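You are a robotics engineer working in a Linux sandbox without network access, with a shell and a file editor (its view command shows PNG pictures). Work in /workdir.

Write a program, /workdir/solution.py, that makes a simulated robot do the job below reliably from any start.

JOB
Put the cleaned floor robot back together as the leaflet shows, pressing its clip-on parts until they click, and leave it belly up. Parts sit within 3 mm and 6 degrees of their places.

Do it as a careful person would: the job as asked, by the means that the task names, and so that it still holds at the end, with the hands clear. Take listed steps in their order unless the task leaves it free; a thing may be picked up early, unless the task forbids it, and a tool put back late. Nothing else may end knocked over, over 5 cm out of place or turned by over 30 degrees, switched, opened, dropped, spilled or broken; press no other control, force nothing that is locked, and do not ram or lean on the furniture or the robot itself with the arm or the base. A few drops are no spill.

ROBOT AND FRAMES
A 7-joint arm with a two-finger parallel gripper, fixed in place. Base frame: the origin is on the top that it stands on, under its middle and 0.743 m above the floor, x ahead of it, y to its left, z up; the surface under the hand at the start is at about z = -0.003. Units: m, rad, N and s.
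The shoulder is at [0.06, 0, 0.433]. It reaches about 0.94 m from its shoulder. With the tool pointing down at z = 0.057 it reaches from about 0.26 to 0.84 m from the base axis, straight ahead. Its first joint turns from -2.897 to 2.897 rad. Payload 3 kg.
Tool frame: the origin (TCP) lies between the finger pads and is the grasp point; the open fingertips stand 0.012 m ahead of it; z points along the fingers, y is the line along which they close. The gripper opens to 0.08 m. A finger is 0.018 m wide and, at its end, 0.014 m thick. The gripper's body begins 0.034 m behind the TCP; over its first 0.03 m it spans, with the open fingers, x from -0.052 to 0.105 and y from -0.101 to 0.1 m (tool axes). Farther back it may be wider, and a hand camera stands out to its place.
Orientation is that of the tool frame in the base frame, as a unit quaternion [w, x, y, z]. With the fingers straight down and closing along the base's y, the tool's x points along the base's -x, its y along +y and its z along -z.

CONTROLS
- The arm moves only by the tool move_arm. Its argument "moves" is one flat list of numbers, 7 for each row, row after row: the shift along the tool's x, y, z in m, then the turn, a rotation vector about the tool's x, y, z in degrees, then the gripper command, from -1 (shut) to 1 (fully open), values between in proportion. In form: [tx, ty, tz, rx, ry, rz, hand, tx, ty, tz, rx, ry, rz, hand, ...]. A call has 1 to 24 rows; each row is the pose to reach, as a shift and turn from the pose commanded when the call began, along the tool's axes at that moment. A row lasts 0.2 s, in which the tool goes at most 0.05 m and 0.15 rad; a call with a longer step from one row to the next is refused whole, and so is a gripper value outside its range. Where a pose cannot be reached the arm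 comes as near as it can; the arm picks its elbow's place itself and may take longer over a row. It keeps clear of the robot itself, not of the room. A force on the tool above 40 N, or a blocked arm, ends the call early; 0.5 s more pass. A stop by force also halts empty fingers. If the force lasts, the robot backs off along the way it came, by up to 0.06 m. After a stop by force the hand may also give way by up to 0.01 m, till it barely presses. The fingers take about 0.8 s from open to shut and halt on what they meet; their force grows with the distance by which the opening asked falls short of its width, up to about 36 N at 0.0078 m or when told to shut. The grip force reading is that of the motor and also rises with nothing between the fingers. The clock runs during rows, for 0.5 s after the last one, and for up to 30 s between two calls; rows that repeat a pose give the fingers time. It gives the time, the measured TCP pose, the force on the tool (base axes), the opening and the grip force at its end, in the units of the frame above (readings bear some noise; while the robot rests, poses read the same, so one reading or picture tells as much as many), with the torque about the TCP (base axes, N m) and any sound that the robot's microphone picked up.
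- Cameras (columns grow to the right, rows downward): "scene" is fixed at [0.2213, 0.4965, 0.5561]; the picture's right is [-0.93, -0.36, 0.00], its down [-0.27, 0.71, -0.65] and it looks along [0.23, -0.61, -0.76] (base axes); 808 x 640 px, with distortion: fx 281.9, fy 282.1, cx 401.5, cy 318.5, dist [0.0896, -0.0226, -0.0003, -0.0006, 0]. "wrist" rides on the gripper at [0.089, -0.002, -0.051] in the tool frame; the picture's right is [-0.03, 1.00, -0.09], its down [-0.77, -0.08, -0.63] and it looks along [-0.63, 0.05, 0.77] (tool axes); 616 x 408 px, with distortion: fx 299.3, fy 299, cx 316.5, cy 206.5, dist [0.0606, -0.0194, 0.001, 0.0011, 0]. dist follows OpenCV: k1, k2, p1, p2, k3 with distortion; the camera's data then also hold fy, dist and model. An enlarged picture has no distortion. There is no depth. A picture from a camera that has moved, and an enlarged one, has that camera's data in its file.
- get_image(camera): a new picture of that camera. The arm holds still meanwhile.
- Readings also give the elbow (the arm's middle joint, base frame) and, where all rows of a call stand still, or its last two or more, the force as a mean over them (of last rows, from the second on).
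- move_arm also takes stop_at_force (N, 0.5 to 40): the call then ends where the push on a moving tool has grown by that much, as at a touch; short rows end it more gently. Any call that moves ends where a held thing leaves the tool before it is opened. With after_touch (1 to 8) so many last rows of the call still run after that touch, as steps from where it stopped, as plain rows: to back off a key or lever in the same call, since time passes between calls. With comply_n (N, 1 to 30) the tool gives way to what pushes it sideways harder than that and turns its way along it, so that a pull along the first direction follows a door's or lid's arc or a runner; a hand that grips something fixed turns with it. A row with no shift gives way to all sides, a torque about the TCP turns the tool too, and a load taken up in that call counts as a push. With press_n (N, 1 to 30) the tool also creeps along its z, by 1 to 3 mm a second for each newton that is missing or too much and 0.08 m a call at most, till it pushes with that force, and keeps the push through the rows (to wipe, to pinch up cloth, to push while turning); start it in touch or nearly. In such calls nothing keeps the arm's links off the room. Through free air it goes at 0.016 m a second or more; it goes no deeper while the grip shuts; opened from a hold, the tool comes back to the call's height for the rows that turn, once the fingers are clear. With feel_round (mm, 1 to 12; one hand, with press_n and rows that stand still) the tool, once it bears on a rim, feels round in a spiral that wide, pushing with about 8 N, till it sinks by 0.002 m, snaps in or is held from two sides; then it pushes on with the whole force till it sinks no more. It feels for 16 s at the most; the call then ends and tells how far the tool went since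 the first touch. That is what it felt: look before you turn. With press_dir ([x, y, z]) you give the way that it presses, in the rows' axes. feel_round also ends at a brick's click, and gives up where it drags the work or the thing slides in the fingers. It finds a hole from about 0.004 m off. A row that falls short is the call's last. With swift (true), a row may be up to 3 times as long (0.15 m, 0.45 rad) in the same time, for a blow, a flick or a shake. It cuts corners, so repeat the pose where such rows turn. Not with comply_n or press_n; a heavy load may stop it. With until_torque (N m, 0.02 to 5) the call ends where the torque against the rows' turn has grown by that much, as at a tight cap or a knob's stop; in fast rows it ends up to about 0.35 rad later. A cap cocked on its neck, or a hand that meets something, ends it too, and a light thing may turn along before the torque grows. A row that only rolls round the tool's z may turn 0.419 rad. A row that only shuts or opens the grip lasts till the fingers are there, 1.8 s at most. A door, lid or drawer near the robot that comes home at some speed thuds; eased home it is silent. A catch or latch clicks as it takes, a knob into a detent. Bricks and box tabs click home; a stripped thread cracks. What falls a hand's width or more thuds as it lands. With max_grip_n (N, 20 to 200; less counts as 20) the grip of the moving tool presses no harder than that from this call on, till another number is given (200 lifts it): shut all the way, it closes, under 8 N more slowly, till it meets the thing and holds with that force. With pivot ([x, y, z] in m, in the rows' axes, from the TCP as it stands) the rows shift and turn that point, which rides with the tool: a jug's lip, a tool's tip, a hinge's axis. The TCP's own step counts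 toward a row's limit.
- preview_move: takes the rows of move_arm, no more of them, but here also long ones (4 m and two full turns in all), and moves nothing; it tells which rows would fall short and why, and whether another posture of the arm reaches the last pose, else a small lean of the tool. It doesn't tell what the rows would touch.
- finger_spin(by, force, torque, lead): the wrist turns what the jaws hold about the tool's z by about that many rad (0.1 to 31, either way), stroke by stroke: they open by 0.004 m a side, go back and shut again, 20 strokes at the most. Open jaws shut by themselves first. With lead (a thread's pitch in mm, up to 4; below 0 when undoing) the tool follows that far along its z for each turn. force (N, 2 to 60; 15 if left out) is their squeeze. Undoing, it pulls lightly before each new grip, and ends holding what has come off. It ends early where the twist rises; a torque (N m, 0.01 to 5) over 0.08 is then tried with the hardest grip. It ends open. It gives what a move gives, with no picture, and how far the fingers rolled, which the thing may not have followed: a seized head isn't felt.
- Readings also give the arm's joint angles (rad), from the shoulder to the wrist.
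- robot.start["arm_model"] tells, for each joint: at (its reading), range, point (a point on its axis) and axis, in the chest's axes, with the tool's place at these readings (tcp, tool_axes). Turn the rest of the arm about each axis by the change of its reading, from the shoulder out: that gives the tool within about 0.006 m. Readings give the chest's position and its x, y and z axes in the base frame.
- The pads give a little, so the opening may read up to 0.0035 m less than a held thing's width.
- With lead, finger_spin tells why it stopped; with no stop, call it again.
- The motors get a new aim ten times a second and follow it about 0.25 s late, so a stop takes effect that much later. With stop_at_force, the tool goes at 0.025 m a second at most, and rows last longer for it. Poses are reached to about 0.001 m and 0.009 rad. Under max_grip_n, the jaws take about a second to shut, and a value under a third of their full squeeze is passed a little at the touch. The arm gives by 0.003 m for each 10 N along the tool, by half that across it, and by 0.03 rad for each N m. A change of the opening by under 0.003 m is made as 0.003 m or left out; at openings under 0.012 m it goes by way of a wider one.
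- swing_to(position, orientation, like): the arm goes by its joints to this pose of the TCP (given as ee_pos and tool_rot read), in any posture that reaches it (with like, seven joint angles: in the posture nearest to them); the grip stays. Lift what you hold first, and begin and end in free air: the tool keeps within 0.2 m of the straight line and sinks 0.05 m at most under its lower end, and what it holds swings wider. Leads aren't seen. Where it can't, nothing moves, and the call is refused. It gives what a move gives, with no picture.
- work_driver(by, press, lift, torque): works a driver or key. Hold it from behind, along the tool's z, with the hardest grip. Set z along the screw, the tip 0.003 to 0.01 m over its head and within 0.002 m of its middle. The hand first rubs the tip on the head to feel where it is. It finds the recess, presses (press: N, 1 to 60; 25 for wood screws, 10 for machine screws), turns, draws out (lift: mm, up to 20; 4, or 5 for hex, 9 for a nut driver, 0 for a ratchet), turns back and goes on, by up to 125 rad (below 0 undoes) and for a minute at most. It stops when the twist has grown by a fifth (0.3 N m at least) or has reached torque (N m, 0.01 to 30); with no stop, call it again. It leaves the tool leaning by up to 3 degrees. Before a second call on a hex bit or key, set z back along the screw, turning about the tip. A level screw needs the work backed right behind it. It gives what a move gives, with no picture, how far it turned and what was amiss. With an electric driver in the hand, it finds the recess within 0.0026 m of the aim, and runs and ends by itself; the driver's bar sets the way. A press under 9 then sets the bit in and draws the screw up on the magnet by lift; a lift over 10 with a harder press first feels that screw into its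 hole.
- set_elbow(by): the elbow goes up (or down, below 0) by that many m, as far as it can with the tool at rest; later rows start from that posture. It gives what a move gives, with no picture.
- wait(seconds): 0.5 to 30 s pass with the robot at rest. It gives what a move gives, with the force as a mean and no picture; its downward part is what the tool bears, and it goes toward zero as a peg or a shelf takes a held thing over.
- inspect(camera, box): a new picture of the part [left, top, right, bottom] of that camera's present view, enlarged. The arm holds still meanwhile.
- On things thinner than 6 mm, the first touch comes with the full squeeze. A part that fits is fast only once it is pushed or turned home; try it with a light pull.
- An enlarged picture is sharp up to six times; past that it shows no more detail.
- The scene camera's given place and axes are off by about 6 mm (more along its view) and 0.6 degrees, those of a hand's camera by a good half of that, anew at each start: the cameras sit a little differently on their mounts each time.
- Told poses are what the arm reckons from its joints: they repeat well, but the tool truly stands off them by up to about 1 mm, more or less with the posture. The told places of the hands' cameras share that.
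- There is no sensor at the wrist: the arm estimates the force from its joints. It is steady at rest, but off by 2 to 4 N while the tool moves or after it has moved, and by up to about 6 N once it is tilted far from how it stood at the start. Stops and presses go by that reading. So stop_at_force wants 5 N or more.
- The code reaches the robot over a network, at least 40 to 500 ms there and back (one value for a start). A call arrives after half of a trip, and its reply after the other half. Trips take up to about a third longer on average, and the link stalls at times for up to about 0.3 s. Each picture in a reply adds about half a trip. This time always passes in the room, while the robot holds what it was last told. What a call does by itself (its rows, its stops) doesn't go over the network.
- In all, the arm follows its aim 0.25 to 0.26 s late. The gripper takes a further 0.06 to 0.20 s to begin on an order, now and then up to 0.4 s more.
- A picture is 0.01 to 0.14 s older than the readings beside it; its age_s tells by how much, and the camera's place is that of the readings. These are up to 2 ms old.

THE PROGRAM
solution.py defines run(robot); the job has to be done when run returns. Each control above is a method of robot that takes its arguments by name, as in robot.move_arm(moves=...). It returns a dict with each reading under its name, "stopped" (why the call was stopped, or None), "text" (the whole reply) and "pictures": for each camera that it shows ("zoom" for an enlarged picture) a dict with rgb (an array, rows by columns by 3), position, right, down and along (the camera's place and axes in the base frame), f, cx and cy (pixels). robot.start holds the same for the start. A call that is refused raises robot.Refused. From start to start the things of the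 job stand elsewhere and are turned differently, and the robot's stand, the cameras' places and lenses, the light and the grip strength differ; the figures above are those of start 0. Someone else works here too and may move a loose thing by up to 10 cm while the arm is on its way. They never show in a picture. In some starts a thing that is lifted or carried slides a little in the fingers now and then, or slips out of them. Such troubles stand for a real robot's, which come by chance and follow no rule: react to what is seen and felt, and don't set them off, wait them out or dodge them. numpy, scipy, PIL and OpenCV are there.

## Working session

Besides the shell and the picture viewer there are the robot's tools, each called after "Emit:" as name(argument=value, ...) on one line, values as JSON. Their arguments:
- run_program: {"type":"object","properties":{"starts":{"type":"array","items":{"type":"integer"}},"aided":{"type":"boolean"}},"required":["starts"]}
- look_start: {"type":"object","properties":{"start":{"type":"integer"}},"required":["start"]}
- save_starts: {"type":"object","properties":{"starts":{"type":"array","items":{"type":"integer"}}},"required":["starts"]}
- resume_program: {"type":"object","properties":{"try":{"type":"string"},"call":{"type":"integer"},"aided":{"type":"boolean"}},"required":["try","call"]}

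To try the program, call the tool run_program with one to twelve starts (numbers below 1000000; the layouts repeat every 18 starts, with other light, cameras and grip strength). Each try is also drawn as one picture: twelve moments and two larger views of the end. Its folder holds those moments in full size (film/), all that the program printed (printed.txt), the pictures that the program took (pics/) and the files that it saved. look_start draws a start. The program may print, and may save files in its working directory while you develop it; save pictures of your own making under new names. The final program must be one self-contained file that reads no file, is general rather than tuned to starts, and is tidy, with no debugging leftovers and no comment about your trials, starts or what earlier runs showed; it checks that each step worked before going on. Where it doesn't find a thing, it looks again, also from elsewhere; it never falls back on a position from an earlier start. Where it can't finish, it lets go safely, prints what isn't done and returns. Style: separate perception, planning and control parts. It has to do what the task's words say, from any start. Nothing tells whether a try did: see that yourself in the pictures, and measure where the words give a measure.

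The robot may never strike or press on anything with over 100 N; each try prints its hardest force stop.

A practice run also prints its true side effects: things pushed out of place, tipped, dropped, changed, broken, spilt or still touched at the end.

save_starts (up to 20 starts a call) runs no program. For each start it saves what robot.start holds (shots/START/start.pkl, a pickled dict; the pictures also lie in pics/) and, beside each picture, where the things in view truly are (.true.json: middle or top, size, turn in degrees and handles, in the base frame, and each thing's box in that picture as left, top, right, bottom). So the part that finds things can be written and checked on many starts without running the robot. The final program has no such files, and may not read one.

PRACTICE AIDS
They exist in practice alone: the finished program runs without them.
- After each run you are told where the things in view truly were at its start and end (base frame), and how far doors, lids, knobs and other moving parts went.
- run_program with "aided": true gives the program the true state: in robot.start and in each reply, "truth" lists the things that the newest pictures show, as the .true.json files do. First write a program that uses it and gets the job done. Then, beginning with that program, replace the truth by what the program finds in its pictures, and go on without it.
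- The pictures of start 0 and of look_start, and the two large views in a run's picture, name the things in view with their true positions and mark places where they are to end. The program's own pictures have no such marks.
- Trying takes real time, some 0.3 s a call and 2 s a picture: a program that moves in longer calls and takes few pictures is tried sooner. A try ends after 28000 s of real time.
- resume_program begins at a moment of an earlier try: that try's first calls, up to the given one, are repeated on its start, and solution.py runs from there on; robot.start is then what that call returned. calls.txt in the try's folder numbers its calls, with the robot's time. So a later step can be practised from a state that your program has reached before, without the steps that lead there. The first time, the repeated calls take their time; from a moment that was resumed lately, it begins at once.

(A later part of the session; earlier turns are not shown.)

```bash
cd /workdir && cat src/e_planning.py
```

```text
# ======================================================================================
# Planning: reach, clearance, routes, viewpoints and grasps
# ======================================================================================

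FULL_OPENING = 0.08
TIP_AHEAD = 12 * MM
HOVER = 28.0
DOWN = np.diag([-1.0, 1.0, -1.0])
PALM = [block((-22, 22), (-102, 102), (-50, -34)), block((-33, 33), (-102, 102), (-110, -50)),
        block((-53, -30), (-18, 18), (-88, -46)), block((72, 112), (-20, 20), (-88, -44)),
        block((30, 90), (-14, 14), (-115, -75)),
        Solid(frame((0, 0, -0.16)), np.array([0.055, 0.055, 0.05]), True)]


def fingers(opening):
    """The fingers in the tool frame: each is a tip and a shank that slants outward."""
    solids = []
    for side in (-1, 1):
        pad = frame((0, side * opening / 2, 0))
        shank = frame(np.array([0, side * 13.5, -21]) * MM, rotation(EX * side * 0.5))
        solids += [block((-9, 9), (0, side * 14.5), (-9, 12)).placed(pad),
                   Solid(pad @ shank, np.array([10, 7.5, 16]) * MM)]
    return solids


def skin(solids, spacing):
    """Points spread over the surfaces of solids."""
    points = []
    for solid in solids:
        ticks = [np.linspace(-1, 1, int(2 * half / spacing) + 2) for half in solid.half]
        grid = np.stack(np.meshgrid(*ticks), -1).reshape(-1, 3)
        grid = grid[np.abs(grid).max(1) == 1]
        if solid.cylinder:
            grid[:, :2] = unit(grid[:, :2]) * np.abs(grid[:, :2]).max(1, keepdims=True)
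        points.append(transform(solid.pose, grid * solid.half))
    return np.vstack(points)


def clearance(points, obstacles, enough=0.03):
    """The least distance of points from obstacles, as far as it is under `enough`."""
    middle = points.mean(0)
    radius = np.linalg.norm(points - middle, axis=1).max()
    for solid in obstacles:
        if solid.distance_from(middle) < radius + enough:
            enough = min(enough, solid.gap(points).min())
    return enough


PALM_SKIN = skin(PALM, 0.014)


@lru_cache(maxsize=None)
def finger_skin(opening):
    return skin(fingers(opening), 0.005)


class Kinematics:
    """Joint angles for poses of the tool, from the robot's own arm model. Besides the plain,
    elbow-up posture there are two with the wrist turned over, which reach close to the base."""
    PLAIN, POSTURES = 0.0, (0.0, 2.6, -2.6)
    EASE = np.array([1, 1, 0.5, 1, 0.3, 1, 1])

    def __init__(self, start):
        model = start["arm_model"]
        chest = frame(start["chest position"], np.array(start["chest axes"]).T)
        self.at = np.array(model["at"])
        self.points, self.axes = transform(chest, model["point"]), unit(model["axis"]) @ chest[:3, :3].T
        self.tool = chest @ frame(model["tcp"], np.array(model["tool_axes"]).T)
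        self.shoulder = self.points[0] * (1, 1, 0)
        self.low, self.high = (np.array(model["range"]) + (0.1, -0.1)).T
        self.low[[1, 3]] = -0.6, 0.62
        self.middle_roll = -(self.low[6] + self.high[6]) / 2

    def chain(self, joints):
        """The tool's pose, and a point and the axis of every joint."""
        turn, shift, points, axes = np.eye(3), np.zeros(3), [], []
        for point, axis, angle in zip(self.points, self.axes, joints - self.at):
            points.append(turn @ point + shift)
            axes.append(turn @ axis)
            turn = turn @ rotation(axis * angle)
            shift = points[-1] - turn @ point
        return frame(shift, turn) @ self.tool, np.array(points), np.array(axes)

    def solve(self, pose, posture=PLAIN):
        """Joint angles for a pose, or None if it is out of easy reach in that posture."""
        radius, azimuth, *_, roll = self.to_polar(pose)
        if posture and radius > 0.45:
            return None
        low, high = self.low.copy(), self.high.copy()
        play = 0.2 if posture else 0.8
        low[4], high[4] = posture - play, posture + play
        if posture:
            radius, roll = radius + 0.17, self.middle_roll + wrap(roll + posture - self.middle_roll)
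        joints = np.array([azimuth, 1.6 * radius - 0.2, 0, 3.4 - 2.5 * radius, posture, 0.5 * (not posture), -roll])
        miss = np.inf
        for count in range(20):
            joints = np.clip(joints, low, high)
            tool, points, axes = self.chain(joints)
            error = np.r_[pose[:3, 3] - tool[:3, 3], 0.3 * rotation_vector(pose[:3, :3] @ tool[:3, :3].T)]
            before, miss = miss, np.linalg.norm(error)
            if miss < MM:
                return joints
            if count > 4 and miss > 0.9 * before:
                break
            jacobian = np.r_[np.cross(axes, tool[:3, 3] - points).T, 0.3 * axes.T] * self.EASE
            step = self.EASE * (jacobian.T @ np.linalg.solve(jacobian @ jacobian.T + 1e-4 * np.eye(6), error))
            joints = joints + step * min(1, 0.5 / np.abs(step).max())
        return None

    def forearm(self, joints):
        """Points along the middle of the links from the elbow to the hand."""
        points = self.chain(joints)[1]
        return np.vstack([np.linspace(points[3], points[5], 8), points[6] + 0.5 * (points[5] - points[6])])

    def to_polar(self, pose):
        """The tool's radius, azimuth and height, its lean (two values) and its roll."""
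        x, y, z = pose[:3, 3] - self.shoulder
        azimuth = np.arctan2(y, x)
        axes = rotation(-EZ * azimuth) @ pose[:3, :3]
        lean = swing(-EZ, axes[:, 2])
        roll = yaw_of(rotation(-lean) @ axes @ DOWN)
        return np.array([np.hypot(x, y), azimuth, z, *lean[:2], self.middle_roll + wrap(roll - self.middle_roll)])

    def from_polar(self, polar):
        radius, azimuth, z, *lean, roll = polar
        turn = rotation(EZ * azimuth)
        return frame(self.shoulder + turn @ (radius, 0, z), turn @ rotation((*lean, 0)) @ rotation(EZ * roll) @ DOWN)


@dataclass(eq=False)
class Grasp:
    """The tool's pose in the part's frame, before the jaws shut (`entry`) and once they have drawn
    the part between them (`pose`), with the width held and the opening on the way in."""
    entry: np.ndarray
    pose: np.ndarray
    width: float
    opening: float
    seats: bool
    cost: float
    crowding: float = 0.0

    def swept(self, pose):
        """Sets of points that the fingers pass as they shut on a part at a pose."""
        half_shut = round((self.opening + self.width) / 2, 3)
        return [transform(pose @ self.entry, finger_skin(half_shut)),
                transform(pose @ self.pose, finger_skin(round(self.width, 3)))][:1 + (angle_between(self.entry, self.pose) < 0.1)]


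def tool_on_part(grip, scale, place=(0, 0), turn=0.0, pitch=0.0):
    lowest = TIP_AHEAD * np.cos(pitch) + 9 * MM * abs(np.sin(pitch))
    axes = rotation(EZ * (grip.closing + turn - np.pi / 2)) @ DOWN @ rotation(EY * pitch)
    return frame(np.array([*place, grip.tip]) * MM * scale + lowest * EZ, axes)


@lru_cache(maxsize=None)
def grasps_of(kind, scale):
    """All grasps of a kind of part, the plainest first. To reach farther or to keep clear of things,
    the hand may be pitched, come down off centre, or lean round the roller's axle. To seat a part held
    off centre, the camera has to face its nearer end."""
    grasps, axle = [], frame(ROLLER_AXLE * MM * scale * EZ)
    dodges = [(aside, 0) for aside in (0, 0.008, -0.008, 0.016, -0.016)]
    dodges += [(0, lean) for lean in (0.15, -0.15, 0.3, -0.3, 0.42, -0.42) if kind is ROLLER]
    for rank, grip in enumerate(kind.grips):
        width = grip.width * MM * scale
        for place, turn, pitch, (aside, lean) in product(grip.places, (0, np.pi), np.radians(range(-50, 51, 10)), dodges):
            pose = tool_on_part(grip, scale, place, turn, pitch)
            entry = axle @ frame(axes=rotation(EX * lean)) @ inverse(axle) @ pose @ frame(aside * EY)
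            seats = grip.seats and pitch == 0 and pose[:2, 0] @ place >= 0
            cost = 0.1 * min(rank, 1) + (not seats) * (1 + 0.005 * np.hypot(*place)) + abs(pitch) + 2 * abs(lean) + 50 * abs(aside)
            if width + 2 * abs(aside) < FULL_OPENING - 0.003:
                grasps.append(Grasp(entry, pose, width, width + 2 * abs(aside), seats, cost))
    return sorted(grasps, key=lambda grasp: grasp.cost)


def deepest(kind, tool, width, scale):
    """The height to which a part can be lowered into its seat with the tool at this pose on it."""
    tips = transform(tool, finger_skin(round(width, 3))) / scale / MM
    inside_dust_box = kind is MESH and np.abs(tips[:, 1]).max() < 19
    return kind.home if inside_dust_box else max(kind.home, kind.floor + 1.2 - tips[:, 2].min())


def steps_between(corners, longest):
    """Joint angles along straight legs, no further apart than `longest`, without the first."""
    for start, end in zip(corners, corners[1:]):
        if np.abs(end - start).max() > 0.01:
            yield from np.linspace(start, end, int((np.abs(end - start) / longest).max()) + 2)[1:]


def backed_off(pose, length):
    return shifted(pose, -length * pose[:3, 2])


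@dataclass
class Stance:
    """A pose of the tool with the joint angles by which to reach it."""
    pose: np.ndarray
    joints: np.ndarray


class Planner:
    APPROACH = 0.045
    FOREARM_RADIUS = 0.065

    def __init__(self, start, world, camera_in_tool):
        self.kinematics, self.world, self.camera_in_tool = Kinematics(start), world, camera_in_tool

    def obstacles(self, *without, ground=-np.inf):
        """All solids but those of some parts. `ground` is the bench's height, which is the table's or the mat's."""
        world, mat = self.world, self.world.body[2, 3]
        bench = Solid(frame((0, 0, np.clip(ground, mat - MAT * MM, mat) - 0.5)), np.array([2, 2, 0.5]))
        return world.tall() + world.heaps + world.hull() + world.kit(*without) + [bench]

    def forearm_clearance(self, joints):
        return clearance(self.kinematics.forearm(joints), self.world.tall(), 0.1) - self.FOREARM_RADIUS

    def stance(self, *poses, postures=Kinematics.POSTURES):
        """A stance at the first pose from which the others are within reach too, or None."""
        for posture in postures:
            for pose in poses[::-1]:
                joints = self.kinematics.solve(pose, posture)
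                if joints is None or self.forearm_clearance(joints) < 0:
                    break
            else:
                return Stance(poses[0], joints)
        return None

    def stance_at(self, joints):
        return Stance(self.kinematics.chain(joints)[0], joints)

    def detours(self, start, goal):
        """Lists of joint angles to pass on the way, from none to a high arc near the base."""
        kinematics = self.kinematics
        yield []
        ends = [kinematics.to_polar(kinematics.chain(joints)[0]) for joints in (start, goal)]
        postures = [min(kinematics.POSTURES, key=lambda p: abs(p - joints[4])) for joints in (start, goal)]
        for height in max(end[2] for end in ends) + np.arange(0, 0.36, 0.03):
            raised = [kinematics.solve(kinematics.from_polar(np.r_[end[:2], min(height, 0.2 if p else 1), end[3:]]), p)
                      for end, p in zip(ends, postures)]
            yield from ([raised[0]], [raised[1]], raised)
            for outermost in (0.7, 0.4):
                upright = [kinematics.solve(kinematics.from_polar(
                    (np.clip(end[0], 0.36, outermost), end[1], height, 0, 0, np.clip(end[5], -1.9, 3.4)))) for end in ends]
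                yield from (upright, [raised[0], *upright], [*upright, raised[1]], [raised[0], *upright, raised[1]])

    def route(self, start, goal, opening, load=None, without=None):
        """Stances that lead from the joint angles `start` to the stance `goal`, as low as is clear
        for the hand and for the points of its load. None if there is no clear way."""
        obstacles = self.obstacles(without)
        points = np.vstack([PALM_SKIN, finger_skin(round(opening, 3))[::3]] + ([] if load is None else [load]))

        def room(joints):
            hand = transform(self.kinematics.chain(joints)[0], points)
            return min(clearance(hand, obstacles), self.forearm_clearance(joints) + 0.01)

        wanted = min(room(start), room(goal.joints))
        wanted -= 0.3 * abs(wanted) + MM
        best, most = None, min(0.0, wanted)
        for vias in self.detours(start, goal.joints):
            if any(via is None for via in vias):
                continue
            corners, least = [start, *vias, goal.joints], np.inf
            for joints in steps_between(corners, np.array([0.06, 0.04, 0.06, 0.06, 0.15, 0.1, 0.2])):
                least = min(least, room(joints))
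                if least < most:
                    break
            else:
                best, most = corners, least
                if least >= wanted:
                    break
        if best is None:
            return None
        stops = list(steps_between(best, np.array([1.2, 1.2, 2, 2, 7, 2, 7])))[:-1]
        return [self.stance_at(joints) for joints in stops] + [goal]

    def aim(self, target, heading, slant, away):
        """The tool's pose that has the camera look at a target, `slant` off the vertical."""
        axes = rotation(EZ * heading) @ rotation(-EY * slant) @ np.c_[EY, EX, -EZ]
        return frame(target - away * axes[:, 2], axes @ rotation(-EX * 0.12)) @ inverse(self.camera_in_tool)

    def viewpoints(self, points, away=0.22, heading=None, slants=(0.25, 0.5, 0, 0.75)):
        """Clear stances from which the camera sees all these points, if possible along `heading`."""
        target, obstacles = points.mean(0), self.obstacles()
        if heading is None:
            heading = self.kinematics.to_polar(frame(target, DOWN))[1]
        hand = np.vstack([PALM_SKIN, finger_skin(FULL_OPENING)])
        for farther, slant, turn in product((0, 0.08, 0.2), slants, (0, 0.8, -0.8, 1.5, -1.5, 2.3, -2.3, 3.1)):
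            pose = self.aim(target, heading + turn, slant, away + farther)
            eye = (pose @ self.camera_in_tool)[:3, 3]
            if any(solid.hides(points, eye).any() for solid in self.world.tall()):
                continue
            stance = self.stance(pose)
            lowest = transform(pose, hand)[:, 2].min() - self.world.body[2, 3]
            if stance and lowest > 0.08 and clearance(transform(pose, hand), obstacles) > 0.025:
                yield stance

    def crowding(self, pose, opening, obstacles, swept=()):
        """A cost for how near the hand comes to things on its straight way to a pose, and at the
        further points `swept` that its fingers pass as they shut."""
        way = [backed_off(pose, length) for length in np.linspace(0, self.APPROACH, 4)]
        palm = clearance(np.vstack([transform(step, PALM_SKIN) for step in way[::3]]), obstacles, 0.012)
        tips = clearance(np.vstack([*swept, *(transform(step, finger_skin(opening)) for step in way)]), obstacles, 0.004)
        return 2 * (1 - palm / 0.012) ** 2 + (1 - tips / 0.004) ** 2

    def choose_grasp(self, part, pose, dearest=7.0, without=()):
        """The best grasp of a part that lies at a pose, or None."""
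        obstacles = [solid for solid in self.obstacles(part, *without, ground=pose[2, 3]) if solid.distance_from(pose[:3, 3]) < 0.3]
        best = None
        for grasp in grasps_of(part.kind, self.world.scale):
            tool = pose @ grasp.entry
            stance = grasp.cost < dearest and tool[2, 2] < -0.5 and self.stance(backed_off(tool, self.APPROACH), tool)
            if not stance:
                continue
            failures = sum(np.allclose(grasp.entry[:3, 2:], failed.entry[:3, 2:]) for failed in part.mishaps)
            cost = grasp.cost + 0.03 * abs(stance.joints[6]) + 0.05 * abs(stance.joints[4]) + 0.3 * failures ** 2
            for spare, unease in ((0.016, 0), (0.009, 0.15), (0.005, 0.4)):
                opening = round(min(grasp.opening + spare, FULL_OPENING), 3)
                crowding = self.crowding(tool, opening, obstacles, grasp.swept(pose))
                if cost + unease + crowding < dearest and (not grasp.seats or self.choose_seat(part, grasp.pose)):
                    dearest = cost + unease + crowding
                    best = replace(grasp, opening=opening, cost=dearest, crowding=crowding)
        return best

    def neighbours(self, part, grasp):
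        """The loose parts that the fingers come close to in a grasp."""
        tips = transform(part.pose @ grasp.entry, finger_skin(grasp.opening))
        return [other for other in self.world.parts if other is not part and not other.seat
                and clearance(tips, self.world.solids_of(other.kind.shape, other.pose)) < 0.006]

    def blocker(self, part, grasp):
        """The loose part, if any, that has to make way before the hand can get at this one."""
        if grasp and grasp.crowding < 0.9 / (1 + 2 * len(part.mishaps)):
            return None
        others = [other for other in self.world.parts if other is not part and not other.seat]
        eased = others and self.choose_grasp(part, part.pose, grasp.cost - 0.6 * grasp.crowding if grasp else 7, others)
        if not eased:
            return None
        return max(others, key=lambda other: self.crowding(
            part.pose @ eased.entry, eased.opening, self.world.solids_of(other.kind.shape, other.pose), eased.swept(part.pose)))

    def choose_seat(self, part, tool):
        """The free seat (x, y, turn) that is easiest to fill with the tool at this pose on a part."""
        kind, obstacles = part.kind, self.obstacles(part)
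        best, least = None, np.inf
        turns = [0] if kind is ROLLER else np.arange(0, 6.28, kind.period)
        for (x, y, yaw), turn in product(self.world.free_seats(kind), turns):
            above, lowest = (self.world.in_body(x, y, z, yaw + turn) @ tool for z in (kind.entry + HOVER, kind.home))
            stance = self.stance(above, lowest)
            room = clearance(transform(lowest, PALM_SKIN), obstacles, 0.02)
            if stance and room > 0.004:
                cost = 0.1 * abs(stance.joints[4]) + 0.05 * abs(stance.joints[6]) - 30 * room + distance(above, part.pose)
                if cost < least:
                    best, least = (x, y, yaw + turn), cost
        return best

    def choose_push(self, part, seat, joints):
        """The tool's pose on a part in its seat from which to press it, nearest to these joint angles."""
        push, obstacles, options = part.kind.push, self.obstacles(part), []
        for turn in np.arange(0, 6.28, np.pi if push.width else np.pi / 4):
            tool = tool_on_part(push, self.world.scale, turn=turn)
            lowest = self.world.in_seat(seat, part.kind.home) @ tool
            stance = self.stance(backed_off(part.pose @ tool, 0.01), lowest)
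            if stance:
                crowding = self.crowding(backed_off(lowest, 0.002), round(push.width * MM, 3), obstacles)
                options.append((3 * crowding + np.abs(stance.joints - joints).sum(), tool))
        return min(options, key=lambda option: option[0], default=(0, None))[1]

    def free_places(self, part, away_from=None):
        """Poses on the bench, the nearest first, at which a part would lie clear of all else."""
        world, obstacles = self.world, self.obstacles(part)[:-1]
        points = skin(world.solids_of(part.kind.shape, np.eye(4)), 0.02)
        grid = [frame((x, y, world.body[2, 3])) for x, y in product(np.arange(-0.9, 0.9, 0.025), repeat=2)
                if cv2.pointPolygonTest(world.bench, (x, y), True) > 0.02
                and 0.3 < np.hypot(*((x, y) - self.kinematics.shoulder[:2])) < 0.72]
        if away_from:
            grid = [place for place in grid if distance(place, away_from.pose) > 0.25]
        for place in sorted(grid, key=lambda place: distance(place, part.pose)):
            for turn in (0, 0.5, -0.5, 1, -1, 1.57, -1.57) if clearance(place[None, :3, 3], obstacles) > 0.025 else ():
                pose = place @ frame(yaw=yaw_of(part.pose) + turn)
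                if clearance(transform(pose, points), obstacles) > 0.018:
                    yield pose

    def allows_regrasp(self, part, grasp, pose):
        """Whether a part held so can be set down at a pose, and from there be taken to its seat."""
        tool = pose @ grasp.pose
        return bool(self.stance(shifted(tool, 0.03 * EZ), tool, backed_off(tool, self.APPROACH))
                    and self.crowding(tool, round(grasp.width + 0.008, 3), self.obstacles(part)) < 0.3
                    and self.choose_grasp(part, pose, 0.7))
```

```bash
cd /workdir && cat src/f_control.py
```

```text
# ======================================================================================
# Control: the arm and its camera
# ======================================================================================

class Trouble(Exception):
    """A step did not work out."""


class Dropped(Trouble):
    """The held part left the fingers."""


class Arm:
    """Moves the tool. `goal` is the pose last commanded, `pose` the one last measured.
    `latched` counts the clicks heard, less the pops of parts coming off again."""
    ROW_TURN, CREEP = 0.14, 0.6 * MM

    def __init__(self, robot):
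        self.robot, self.latched = robot, 0
        self._read(robot.start)
        self.goal, self.opening = self.pose, self.width

    def _read(self, reply):
        w, x, y, z = reply["tool_rot"]
        self.pose = frame(reply["ee_pos"], Rotation.from_quat((x, y, z, w)).as_matrix())
        self.joints, self.force = np.array(reply["joint angles"]), np.array(reply["contact_force"])
        self.width, self.stopped = reply["width"], reply["stopped"]
        heard = str(reply.get("heard"))
        self.latched += heard.count("snap") + heard.count("click") - heard.count("pop")
        if self.stopped:
            self.goal = self.pose
        if "left the tool" in str(self.stopped):
            raise Dropped("it slipped out of the fingers")

    def swing(self, stance):
        """Goes to a stance by the joints. Returns False if the robot refuses to."""
        x, y, z, w = Rotation.from_matrix(stance.pose[:3, :3]).as_quat().tolist()
        try:
            self._read(self.robot.swing_to(position=stance.pose[:3, 3].tolist(), orientation=[w, x, y, z],
                                           like=stance.joints.tolist()))
        except self.robot.Refused:
            log("  refusal", str(__import__("sys").exc_info()[1])[:150])  # DEV
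            return False
        if self.stopped:
            raise Trouble(f"a swing was stopped ({self.stopped})")
        self.goal = stance.pose
        return True

    def follow(self, poses, **options):
        """Runs through poses, one row each. Returns whether it got to the end."""
        hand = float(np.clip(2 * self.opening / FULL_OPENING - 1, -1, 1))
        for first in range(0, len(poses), 24):
            batch = poses[first:first + 24]
            steps = [inverse(self.goal) @ pose for pose in batch]
            rows = [[*step[:3, 3], *np.degrees(rotation_vector(step[:3, :3])), hand] for step in steps]
            self._read(self.robot.move_arm(moves=np.ravel(rows).tolist(), **options))
            if self.stopped:
                return False
            self.goal = self.pose if "press_n" in options else batch[-1]
        return True

    def move(self, target, step=0.03, **options):
        """Goes straight to a pose, by rows of at most `step`."""
        change = inverse(self.goal) @ target
        shift, turn = change[:3, 3], rotation_vector(change[:3, :3])
        count = int(max(np.linalg.norm(shift) / step, np.linalg.norm(turn) / self.ROW_TURN)) + 1
        shares = np.arange(1, count + 1) / count
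        return self.follow([self.goal @ frame(shift * share, rotation(turn * share)) for share in shares], **options)

    def set_jaws(self, opening, **options):
        if opening != self.opening:
            self.opening = opening
            self.follow([self.goal] * 2, **options)

    def bear_down(self, force):
        """Sinks slowly till it pushes with a force, and then eases off."""
        for _ in range(3):
            rows = [shifted(self.goal, -count * self.CREEP * EZ) for count in range(1, 25)]
            if not self.follow(rows, stop_at_force=float(np.clip(force - self.force[2], 5, force))):
                break

    def feel_round(self):
        """Feels for an opening beneath what it holds, and then eases off."""
        down = (-self.goal[2, :3]).tolist()
        self.follow([self.goal] * 5, press_n=10, press_dir=down, feel_round=3)
        self.follow([self.goal] * 3, press_n=3, press_dir=down)


class Camera:
    """Takes undistorted, enlarged pictures with the camera on the hand."""

    def __init__(self, robot, arm):
        self.robot, self.arm = robot, arm
        self.lens = robot.start["pictures"]["wrist"]
        self.size = np.array(self.lens["rgb"].shape[1::-1])
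        self.in_tool = inverse(arm.pose) @ told_pose(self.lens)
        self.mount = np.eye(4)

    def shoot(self, box):
        picture = self.robot.inspect(camera="wrist", box=[int(edge) for edge in box])["pictures"]["zoom"]
        hand = [solid.placed(self.arm.pose) for solid in fingers(self.arm.width) + PALM[:2]]
        return View(picture, self.mount, hand)

    def tool_pose(self, view):
        """Where the tool was when a picture was taken."""
        return view.told @ inverse(self.in_tool)

    def pixels(self, points):
        """Where points lie in the camera's own, distorted picture."""
        local = transform(inverse(self.arm.pose @ self.in_tool @ self.mount), points)
        flat = np.clip(local[:, :2] / np.maximum(local[:, 2:], 0.01), -1.3, 1.3)
        square, lens = (flat ** 2).sum(1, keepdims=True), self.lens
        bulge = 1 + lens["dist"][0] * square + lens["dist"][1] * square ** 2
        return flat * bulge * lens["f"] + (lens["cx"], lens["cy"])

    def picture_of(self, points, margin=15, widest=450):
        """Views that between them cover these points, as far as the camera sees them."""
        pixels = self.pixels(points)
        low = np.clip(pixels.min(0) - margin, 0, self.size - 60)
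        high = np.clip(pixels.max(0) + margin, low + 60, self.size)
        counts = ((high - low) / self.size * self.size[0] / widest).astype(int) + 1
        columns, rows = (np.linspace(a, b, count + 1) for a, b, count in zip(low, high, counts))
        return [self.shoot((left, top, right, bottom))
                for top, bottom in zip(rows, rows[1:]) for left, right in zip(columns, columns[1:])]

    def panorama(self):
        """Four overlapping views of all that the camera sees."""
        width, height = self.size
        return [self.shoot((left * width, top * height, (left + 0.55) * width, (top + 0.55) * height))
                for top, left in product((0, 0.35), (0, 0.45))]


class Hand:
    """Takes, carries, presses and sets down parts. `held` is the pose of `load` in the tool frame."""
    GENTLE, FIRM, HARD = 12, 28, 34

    def __init__(self, arm, planner):
        self.arm, self.planner, self.world = arm, planner, planner.world
        self.load = self.held = self.gripped = None

    def travel(self, stance):
        """Goes through free air to a stance."""
        if stance is None:
            raise Trouble("a pose is out of reach")
        load = self.load and skin(self.world.solids_of(self.load.kind.shape, self.held), 0.012)
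        route = self.planner.route(self.arm.joints, stance, self.arm.width, load, self.load)
        if route is None:
            raise Trouble("there is no clear way")
        while route:
            if self.arm.swing(route[0]):
                route.pop(0)
            elif np.abs(route[0].joints - self.arm.joints).max() > 0.15:
                log("refused", self.arm.joints, route[0].joints)  # DEV
                route.insert(0, self.planner.stance_at((self.arm.joints + route[0].joints) / 2))
            else:
                raise Trouble("the arm refuses the way")

    def tool_for(self, pose):
        """The tool's pose that brings the load to a pose."""
        return pose @ inverse(self.held)

    def take(self, part, grasp):
        """From just above a part: grips and lifts it."""
        arm, tool = self.arm, part.pose @ grasp.entry
        arm.set_jaws(grasp.opening)
        if not (arm.move(backed_off(tool, 0.03)) and arm.move(tool, 0.005, stop_at_force=9)):
            raise Trouble("the fingers met something")
        arm.set_jaws(0.0)
        log("gripped", arm.width, grasp.width, arm.force)  # DEV
        if not -0.0065 < arm.width - grasp.width < 0.004:
            raise Trouble("the jaws did not shut on it")
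        self.load, self.held = part, shifted(inverse(grasp.pose), (inverse(arm.pose) @ tool)[:3, 3] * (1, 0, 1))
        self.gripped = arm.width
        sunk = max(0.0, self.world.ground_under(part.pose) - part.pose[2, 3])
        arm.move(shifted(tool, (0.03 + sunk) * EZ), 0.01)

    def check_grip(self):
        if self.arm.width < 0.3 * self.gripped:
            raise Dropped("the jaws are empty")

    def release(self, back=Planner.APPROACH):
        arm, self.load = self.arm, None
        arm.set_jaws(min(max(arm.width + 0.007, 0.013), FULL_OPENING))
        arm.move(backed_off(arm.goal, back), 0.012)

    def set_down(self, pose):
        """Lowers the load to a pose till it touches, and lets go."""
        arm, tool = self.arm, self.tool_for(pose)
        self.travel(self.planner.stance(shifted(tool, 0.03 * EZ), tool))
        if arm.move(shifted(tool, 0.004 * EZ), 0.005, stop_at_force=6):
            arm.move(shifted(tool, -0.014 * EZ), 0.0015, stop_at_force=6)
        log("set down", inverse(tool) @ arm.pose, arm.force)  # DEV
        self.load.pose = arm.pose @ self.held
        self.release()

    def lower_into(self, seat):
        """From above a seat: lowers the load as far as the fingers can follow, and presses it if that is
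        all the way. Returns whether it went in, and whether it did so smoothly."""
        arm, world, kind, latched = self.arm, self.world, self.load.kind, self.arm.latched
        lowest = deepest(kind, inverse(self.held), arm.width, world.scale)
        inside, smooth = max(kind.entry - 5, lowest), True

        def sink_to(height, step, **options):
            return arm.move(self.tool_for(world.in_seat(seat, height)), step, **options)

        def above(height):
            log("  at", world.height_of(arm.pose @ self.held), "for", height, arm.force)  # DEV
            return world.height_of(arm.pose @ self.held) > height + 2 and arm.latched == latched

        if not sink_to(max(kind.entry + 3, lowest), 0.005, stop_at_force=10):
            return False, False
        sink_to(inside, 0.001)
        if inside < kind.entry - 3.5 and above(max(inside, kind.home + 2)):
            arm.feel_round()
            smooth = False
            if above(max(inside, kind.home + 2)):
                return False, False
        way_left = world.height_of(arm.goal @ self.held) - lowest
        if way_left > 1:
            arm.move(shifted(arm.goal, -way_left * MM * world.scale * EZ), 0.003, stop_at_force=self.GENTLE)
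        if not kind.clicks or lowest > kind.home + 1:
            return True, smooth
        arm.bear_down(self.FIRM)
        if above(kind.home):
            arm.feel_round()
            arm.bear_down(self.FIRM)
        return not above(kind.home), arm.latched > latched

    def push(self, part, seat, force):
        """Presses a part in its seat with the fingertips. Returns the height at which it then sits."""
        arm, world, kind = self.arm, self.world, part.kind
        tool = self.planner.choose_push(part, seat, arm.joints)
        if tool is None:
            raise Trouble("the fingers cannot get at it")
        lowest = world.in_seat(seat, kind.home) @ tool
        self.travel(self.planner.stance(backed_off(part.pose @ tool, 0.01), lowest))
        arm.set_jaws(kind.push.width * MM * world.scale)
        if not arm.move(backed_off(lowest, -0.006), 0.003, stop_at_force=7):
            arm.bear_down(force)
        height = world.height_of(arm.pose @ inverse(tool))
        log("pushed", kind.name, height - kind.home, arm.force)  # DEV
        part.pose = world.in_seat(seat, max(height, kind.home))
        arm.move(backed_off(arm.goal, 0.03), 0.015)
        return height
```

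```bash
cd /workdir && cat src/g_job.py
```

```text
# ======================================================================================
# The job: looking around
# ======================================================================================

class Scout:
    """Takes the camera to where it sees things, and keeps the world up to date."""
    SURE, CONFIRMED, WORTH_A_LOOK = 0.85, 0.68, 0.5
    BESIDE_BODY = ((330, 60), (330, -170), (-330, -170), (-330, 60))
    FARTHER_OUT = ((-350, 280), (-550, -50), (-250, -350), (0, -330), (250, -350), (550, -50), (350, 280))

    def __init__(self, hand, camera):
        self.hand, self.camera = hand, camera
        self.arm, self.planner, self.world = hand.arm, hand.planner, hand.world

    def face(self, points, *how):
        """Takes the camera to a viewpoint of these points. False if there is none."""
        for stance in islice(self.planner.viewpoints(np.atleast_2d(points), *how), 4):
            with suppress(Trouble):
                self.hand.travel(stance)
                self.arm.set_jaws(FULL_OPENING)
                return True
        return False

    def survey(self):
        world = self.world
        self.arm.move(shifted(self.arm.goal, 0.08 * EZ), 0.045)
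        self.locate_leaflet(self.locate_body())
        self.calibrate()
        views = self.search(LEAFLET_ORDER)
        outlines = [world.footprint(part.kind.shape, part.pose) for part in world.parts]
        world.bench = cv2.convexHull(np.vstack(outlines + [world.footprint(BODY_HULL, world.body)]))
        chart = Chart(views, world.body, (0.75, 0.5), 4 * MM, world.tall() + world.hull())
        world.heaps = [heap for heap in find_heaps(chart)
                       if -0.25 < cv2.pointPolygonTest(world.bench, heap.pose[:2, 3].tolist(), True) < -0.02]
        log("surveyed", len(world.parts), len(world.heaps))  # DEV

    def locate_body(self):
        for azimuth in (0, -0.9, 0.9, -1.8, 1.8):
            middle = rotation(EZ * azimuth) @ (0.48, 0, 0)
            if self.face(middle, 0.62):
                views = self.camera.panorama()
                fit = find_body(views, middle)
                log("body", fit.support, fit.in_sight, fit.scale)  # DEV
                if fit.support > 0.7:
                    self.world.body, self.world.scale = fit.pose, fit.scale
                    return views
        raise Trouble("the robot's body is nowhere to be seen")

    def locate_leaflet(self, views):
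        world = self.world
        for aside in (0, -250, 250):
            if self.face(world.in_body(aside, 280, 120)[:3, 3], 0.52, yaw_of(world.body) + np.pi / 2, (0.5, 0.25, 0)):
                views = views + self.camera.panorama()
                fit = find_leaflet(views, world)
                log("leaflet", fit.support, fit.in_sight, inverse(world.body) @ fit.pose)  # DEV
                world.leaflet = [solid.placed(fit.pose) for solid in LEAFLET.solids if fit.support > 0.4]
                if fit.support > 0.7:
                    return

    def calibrate(self):
        """Fits the body, the kit's scale and the camera's mount to views from far and near."""
        world, views = self.world, []
        deck = world.in_body(0, 0, DECK)
        edges = transform(world.body, BODY.samples[::10, :3] * world.scale)
        azimuth = self.planner.kinematics.to_polar(frame(deck[:3, 3], DOWN))[1]
        for aside, turn, slant, away in ((0, 0, 0, 0.46), (0.12, 0, 0, 0.3), (-0.12, 0, 0, 0.3), (0, -1.5, 0.4, 0.19),
                                         (0, 0, 0.2, 0.19), (0, 1.5, 0.4, 0.19), (0, 3, 0.6, 0.19)):
            if self.face(transform(deck, (aside, 0, 0)), away, azimuth + turn, (slant, 0.2, 0)):
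                views += self.camera.picture_of(edges)
        fit = fit_shape(BODY, views, world.body, world.scale, (0.02, 0.02, 0.01, 0.003, 0.003, 0.1),
                        (12, 8, 5, 3, 2, 1.2, 0.8), scale_slack=0.03, calibrate=True)
        log("calibrated", fit.support, fit.scale, self.camera.mount, fit.pose, len(views))  # DEV
        if fit.support < 0.7:
            raise Trouble("the body does not look as it should")
        world.body, world.scale = fit.pose, fit.scale

    def is_free(self, kind, pose):
        """Whether nothing known lies where a part of this kind would."""
        spine = np.outer((-0.6, 0, 0.6), kind.shape.solids[0].half[0] * EX) + 0.009 * EZ
        return clearance(transform(pose, spine), self.world.tall() + self.world.hull() + self.world.kit()) > 0.005

    def search(self, kinds, near=None):
        """Looks for the missing parts of these kinds: near a point, beside the body, then farther out.
        Doubtful sightings get a closer look. Returns the views taken from above."""
        world, seen = self.world, []
        rounds = [[world.in_body(x, y, 0)[:3, 3] for x, y in ring] for ring in (self.BESIDE_BODY, self.FARTHER_OUT)]
        for targets in ([] if near is None else [[near]]) + rounds:
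            doubtful = []
            for target in targets:
                middle = frame((*target[:2], world.body[2, 3] - 0.003))
                if self.face(middle[:3, 3], 0.42, None, (0, 0.25, 0.5)):
                    views = self.camera.panorama()
                    seen += views
                    doubtful += self.spot(kinds, Chart(views, middle, (0.3, 0.3), screens=world.tall() + world.hull()))
            tried = []
            for _, part in sorted(doubtful, key=lambda sighting: -sighting[0]):
                same = [distance(other.pose, part.pose) for other in tried if other.kind is part.kind]
                if world.lacks(part.kind) and len(same) < 4 and min(same, default=1) > 0.03 and self.is_free(part.kind, part.pose):
                    tried.append(replace(part))
                    world.parts.append(part)
                    self.examine(part)
            if not any(world.lacks(kind) for kind in kinds):
                break
        return seen

    def spot(self, kinds, chart):
        """Notes the missing parts that a chart clearly shows, and returns the doubtful sightings."""
        world, doubtful = self.world, []
        for kind in sorted(filter(world.lacks, kinds), key=lambda kind: kind is DUST_BOX):
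            for sureness, pose in sightings(kind, chart, world.scale, self.is_free):
                if sureness > self.SURE and self.is_free(kind, pose):
                    log("spotted", kind.name, sureness, off(kind, pose))  # DEV
                    world.parts.append(Part(kind, pose))
                elif sureness > self.WORTH_A_LOOK:
                    doubtful.append((sureness, Part(kind, pose)))
                if not world.lacks(kind):
                    break
        return doubtful

    def examine(self, part):
        """Measures a loose part from close by and returns the views. Forgets the part if it is not there."""
        world, kind = self.world, part.kind
        corners, screens = world.corners_of(kind.shape, part.pose), world.tall() + world.hull() + world.kit(part)
        if self.face(corners):
            views = self.camera.picture_of(corners, 30)
            chart = Chart(views, frame(part.pose[:3, 3]), (0.13, 0.13), 1.5 * MM, screens)
            guesses = [part.pose] + chart.candidates(kind.shape, world.scale, (0, kind.period), 3)
            fits = [fit_resting(kind, views, guess, world.scale, world.ground_under(guess), screens) for guess in guesses]
            fit = max(fits, key=lambda fit: merit(kind, fit, views) - 2 * distance(fit.pose, part.pose))
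            log("examined", kind.name, merit(kind, fit, views), fit.support, fit.in_sight, off(kind, fit.pose), show=fit)  # DEV
            if merit(kind, fit, views) > self.CONFIRMED:
                backwards = kind is ROLLER and chevron_side(fit.pose, world.scale, views) < 0
                part.pose = fit.pose @ frame(yaw=np.pi * backwards)
                return views
        world.parts.remove(part)
        return None

    def confirm(self, part, earlier):
        """Checks that a part is still where it was in earlier views, and refines its pose."""
        world, kind = self.world, part.kind
        screens = world.hull() + world.kit(part)
        views = self.camera.picture_of(world.corners_of(kind.shape, part.pose))
        fit = fit_resting(kind, earlier + views, part.pose, world.scale, world.ground_under(part.pose), screens)
        now = judge(kind.shape, views, fit.pose, world.scale, screens)
        log("confirm", fit.support, now.support, now.in_sight, off(kind, fit.pose), show=fit)  # DEV
        if now.matches and now.support < 0.55:
            raise Trouble("it has moved")
        part.pose = fit.pose

    def measure_hold(self, views=None):
        """Measures how the load lies in the fingers."""
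        hand, shape = self.hand, self.hand.load.kind.shape
        views = views or self.camera.picture_of(self.world.corners_of(shape, self.arm.pose @ hand.held), 25)
        hand.check_grip()
        tool = self.camera.tool_pose(views[-1])
        fit = fit_held(hand.load.kind, views, tool, hand.held, self.world.scale, self.world.hull() + self.world.kit(hand.load))
        log("in hand", fit.support, fit.in_sight, inverse(tool) @ fit.pose @ inverse(hand.held), off(hand.load.kind, fit.pose), show=fit)  # DEV
        if fit.support < 0.55:
            self.arm.follow([self.arm.goal])
            hand.check_grip()
            raise Trouble("it lies askew in the fingers")
        hand.held = inverse(tool) @ fit.pose

    def sight(self, seat):
        """Measures the load and the body in the same pictures."""
        world, hand, shape = self.world, self.hand, self.hand.load.kind.shape
        rim = world.in_seat(seat, DECK)
        views = self.camera.picture_of(np.vstack([world.corners_of(shape, pose) for pose in (self.arm.pose @ hand.held, rim)]), 90)
        self.measure_hold(views)
        screens = world.kit(hand.load) + world.solids_of(shape, self.arm.pose @ hand.held)
        fit = fit_shape(BODY, views, world.body, world.scale, UNMOVED, (3, 1.5, 0.8), screens, pivot=rim)
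        log("body", fit.support, fit.in_sight, inverse(world.body) @ fit.pose, len(views), show=fit)  # DEV
        if fit.support < 0.65:
            raise Trouble("the body has moved")
        world.move_body(fit.pose)

    def relocate_body(self):
        """Measures the body anew from above, wherever it may have been pushed."""
        world, views = self.world, []
        edges = transform(world.body, BODY.samples[::10, :3] * world.scale)
        for aside in (-70, 70):
            if self.face(world.in_body(aside, 0, DECK)[:3, 3], 0.36, None, (0, 0.25)):
                views += self.camera.picture_of(edges, 40)
        guesses = Chart(views, world.body, (0.3, 0.3)).candidates(BODY, world.scale, (-0.6, 0.6), 2)
        seated = world.kit(*(part for part in world.parts if not part.seat))
        fits = [fit_shape(BODY, views, guess, world.scale, (0.02, 0.02, *UNMOVED[2:5], 0.1), (6, 4, 2, 1),
                          [solid.placed(guess @ inverse(world.body)) for solid in seated]) for guess in [world.body] + guesses]
        fit = max(fits, key=lambda fit: fit.support)
        log("relocated", fit.support, inverse(world.body) @ fit.pose, show=fit)  # DEV
        if fit.support > 0.65:
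            world.move_body(fit.pose)
        return views

    def review(self):
        """Looks the body over, and notes as loose every part that is in plain view and not in its seat."""
        world, views = self.world, self.relocate_body()
        for part in world.parts:
            fit = judge(part.kind.shape, views, part.pose, world.scale, world.hull() + world.kit(part), 2.5)
            log("review", part.kind.name, fit.support, fit.in_sight, off(part.kind, part.pose))  # DEV


# ======================================================================================
# The job: assembly
# ======================================================================================

class Job:
    ATTEMPTS = 8

    def __init__(self, robot):
        self.world, self.arm = World(), Arm(robot)
        self.camera = Camera(robot, self.arm)
        self.planner = Planner(robot.start, self.world, self.camera.in_tool)
        self.hand = Hand(self.arm, self.planner)
        self.scout = Scout(self.hand, self.camera)
        self.lost_at = self.stuck = None

    def find(self, kind):
        """A loose part of a kind, freshly measured, with the views of it."""
        for _ in range(3):
            if self.world.lacks(kind):
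                self.scout.search([kind], self.lost_at)
            for part in self.world.loose(kind)[:1]:
                self.lost_at = part.pose[:3, 3]
                views = self.scout.examine(part)
                if views:
                    return part, views
        raise Trouble("it is nowhere to be seen")

    def pick(self, part, grasp, views):
        tool = part.pose @ grasp.entry
        part.mishaps.append(grasp)
        log("grasp", part.kind.name, grasp.cost, grasp.crowding, grasp.seats, grasp.width, grasp.opening)  # DEV
        self.hand.travel(self.planner.stance(backed_off(tool, self.planner.APPROACH), tool))
        self.scout.confirm(part, views)
        self.hand.take(part, grasp)
        self.scout.measure_hold()
        part.mishaps.clear()

    def resting_place(self, part, grasp, away_from):
        """A pose on the bench, on a bare spot if there is one, from which a part is easy to take."""
        half = np.abs(self.world.corners_of(part.kind.shape, np.eye(4))[:, :2]).max(0) + 0.006
        views, spare = [], None
        for pose in self.planner.free_places(part, away_from):
            bare = is_bare(views, pose, half)
            if (bare or (bare is None and len(views) < 5)) and self.planner.allows_regrasp(part, grasp, pose):
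                spare = pose if spare is None else spare
                if bare is None and self.scout.face(pose[:3, 3], 0.36, None, (0, 0.25)):
                    views.append(self.camera.shoot((0, 0, *self.camera.size)))
                if is_bare(views, pose, half):
                    return pose
        if spare is None:
            raise Trouble("there is no place to take it anew")
        return spare

    def shift(self, part, grasp, views, away_from=None):
        """Moves a part to a handier place."""
        if grasp is None:
            raise Trouble("no grasp reaches it")
        place = self.resting_place(part, grasp, away_from)
        log("rest", place)  # DEV
        self.pick(part, grasp, views)
        self.hand.set_down(place)

    def goes_in(self, part, seat):
        """Brings the held part over a seat and lowers it. If it does not go in, lifts it again."""
        world, hand, arm, kind, held = self.world, self.hand, self.arm, part.kind, self.hand.held
        hand.travel(self.planner.stance(*(hand.tool_for(world.in_seat(seat, z)) for z in (kind.entry + HOVER, kind.home))))
        self.scout.sight(seat)
        if angle_between(held, hand.held) > 0.1:
            return False
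        entered, smoothly = hand.lower_into(seat)
        if entered and not smoothly:
            self.scout.measure_hold()
            entered = world.seat_under(kind, arm.pose @ hand.held) is not None
        if not entered:
            arm.move(shifted(arm.goal, HOVER * MM * EZ), 0.01)
        return entered

    def insert(self, part):
        """Brings the held part into its seat and presses it home."""
        world, hand, arm, latched = self.world, self.hand, self.arm, self.arm.latched
        for _ in range(3):
            seat = self.planner.choose_seat(part, inverse(hand.held))
            if seat is None:
                raise Trouble("its seat is out of reach in this grasp")
            if self.goes_in(part, seat):
                part.pose = world.in_seat(seat, world.height_of(arm.pose @ hand.held))
                log("release at", world.height_of(part.pose), arm.latched - latched)  # DEV
                hand.release(0.03)
                return self.settle(part, seat, latched)
        raise Trouble("it does not go in")

    def settle(self, part, seat, latched):
        """Pushes a part in its seat till it has clicked or, if it is not the clip-on sort, lies at the bottom.
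        `latched` is the count of clicks before it went in."""
        kind, hand = part.kind, self.hand
        for force in (hand.FIRM, hand.HARD) if kind.clicks else (hand.GENTLE, hand.FIRM):
            if self.arm.latched <= latched:
                above = hand.push(part, seat, force) - kind.home
            if self.arm.latched > latched or (not kind.clicks and -4.5 < above < 2):
                part.pose, part.seat = self.world.in_seat(seat, kind.home), seat
                log("SEATED", kind.name, self.arm.latched - latched, off(kind, part.pose))  # DEV
                return
        self.stuck = part
        raise Trouble("it does not go home")

    def advance(self, kind):
        """One step toward seating a part of a kind: clears the way, fetches it or puts it in."""
        part, views = self.find(kind)
        seat = self.world.seat_under(kind, part.pose)
        if seat and part is not self.stuck:
            part.pose = self.world.in_seat(seat, self.world.height_of(part.pose))
            return self.settle(part, seat, self.arm.latched)
        grasp = self.planner.choose_grasp(part, part.pose)
        for other in self.planner.neighbours(part, grasp) if grasp else ():
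            self.scout.examine(other)
            grasp = self.planner.choose_grasp(part, part.pose)
        blocker = self.planner.blocker(part, grasp)
        if blocker:
            views = self.scout.examine(blocker)
            if views:
                self.shift(blocker, self.planner.choose_grasp(blocker, blocker.pose), views, part)
        elif grasp and grasp.seats:
            self.pick(part, grasp, views)
            self.insert(part)
        else:
            self.shift(part, grasp, views)

    def recover(self, trouble):
        """Puts back what is still held, gets clear and checks where the body is."""
        hand, arm = self.hand, self.arm
        if hand.load and not isinstance(trouble, Dropped):
            with suppress(Trouble):
                hand.set_down(hand.load.pose)
        if hand.load:
            self.world.parts.remove(hand.load)
            self.lost_at = arm.pose[:3, 3]
        with suppress(Trouble):
            hand.release(0.03)
            self.scout.relocate_body()

    def assemble(self):
        for kind in LEAFLET_ORDER:
            attempts = 0
            while self.world.free_seats(kind):
                checkpoint(self)  # DEV
                attempts += 1
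                if attempts > self.ATTEMPTS * len(kind.seats):
                    raise Trouble(f"the {kind.name} cannot be fitted")
                try:
                    self.advance(kind)
                except Trouble as trouble:
                    log("TROUBLE", kind.name, trouble)  # DEV
                    print(f"{kind.name}: {trouble}")
                    self.recover(trouble)

    def run(self):
        try:
            self.scout.survey()
            self.assemble()
            self.scout.review()
        except Trouble as trouble:
            log("GAVE UP", trouble)  # DEV
            print(f"Stopped: {trouble}.")
        missing = [kind.name for kind in LEAFLET_ORDER if self.world.free_seats(kind)]
        print("Not fitted: " + ", ".join(missing) if missing else "All parts are home.")


def run(robot):
    Job(robot).run()
```

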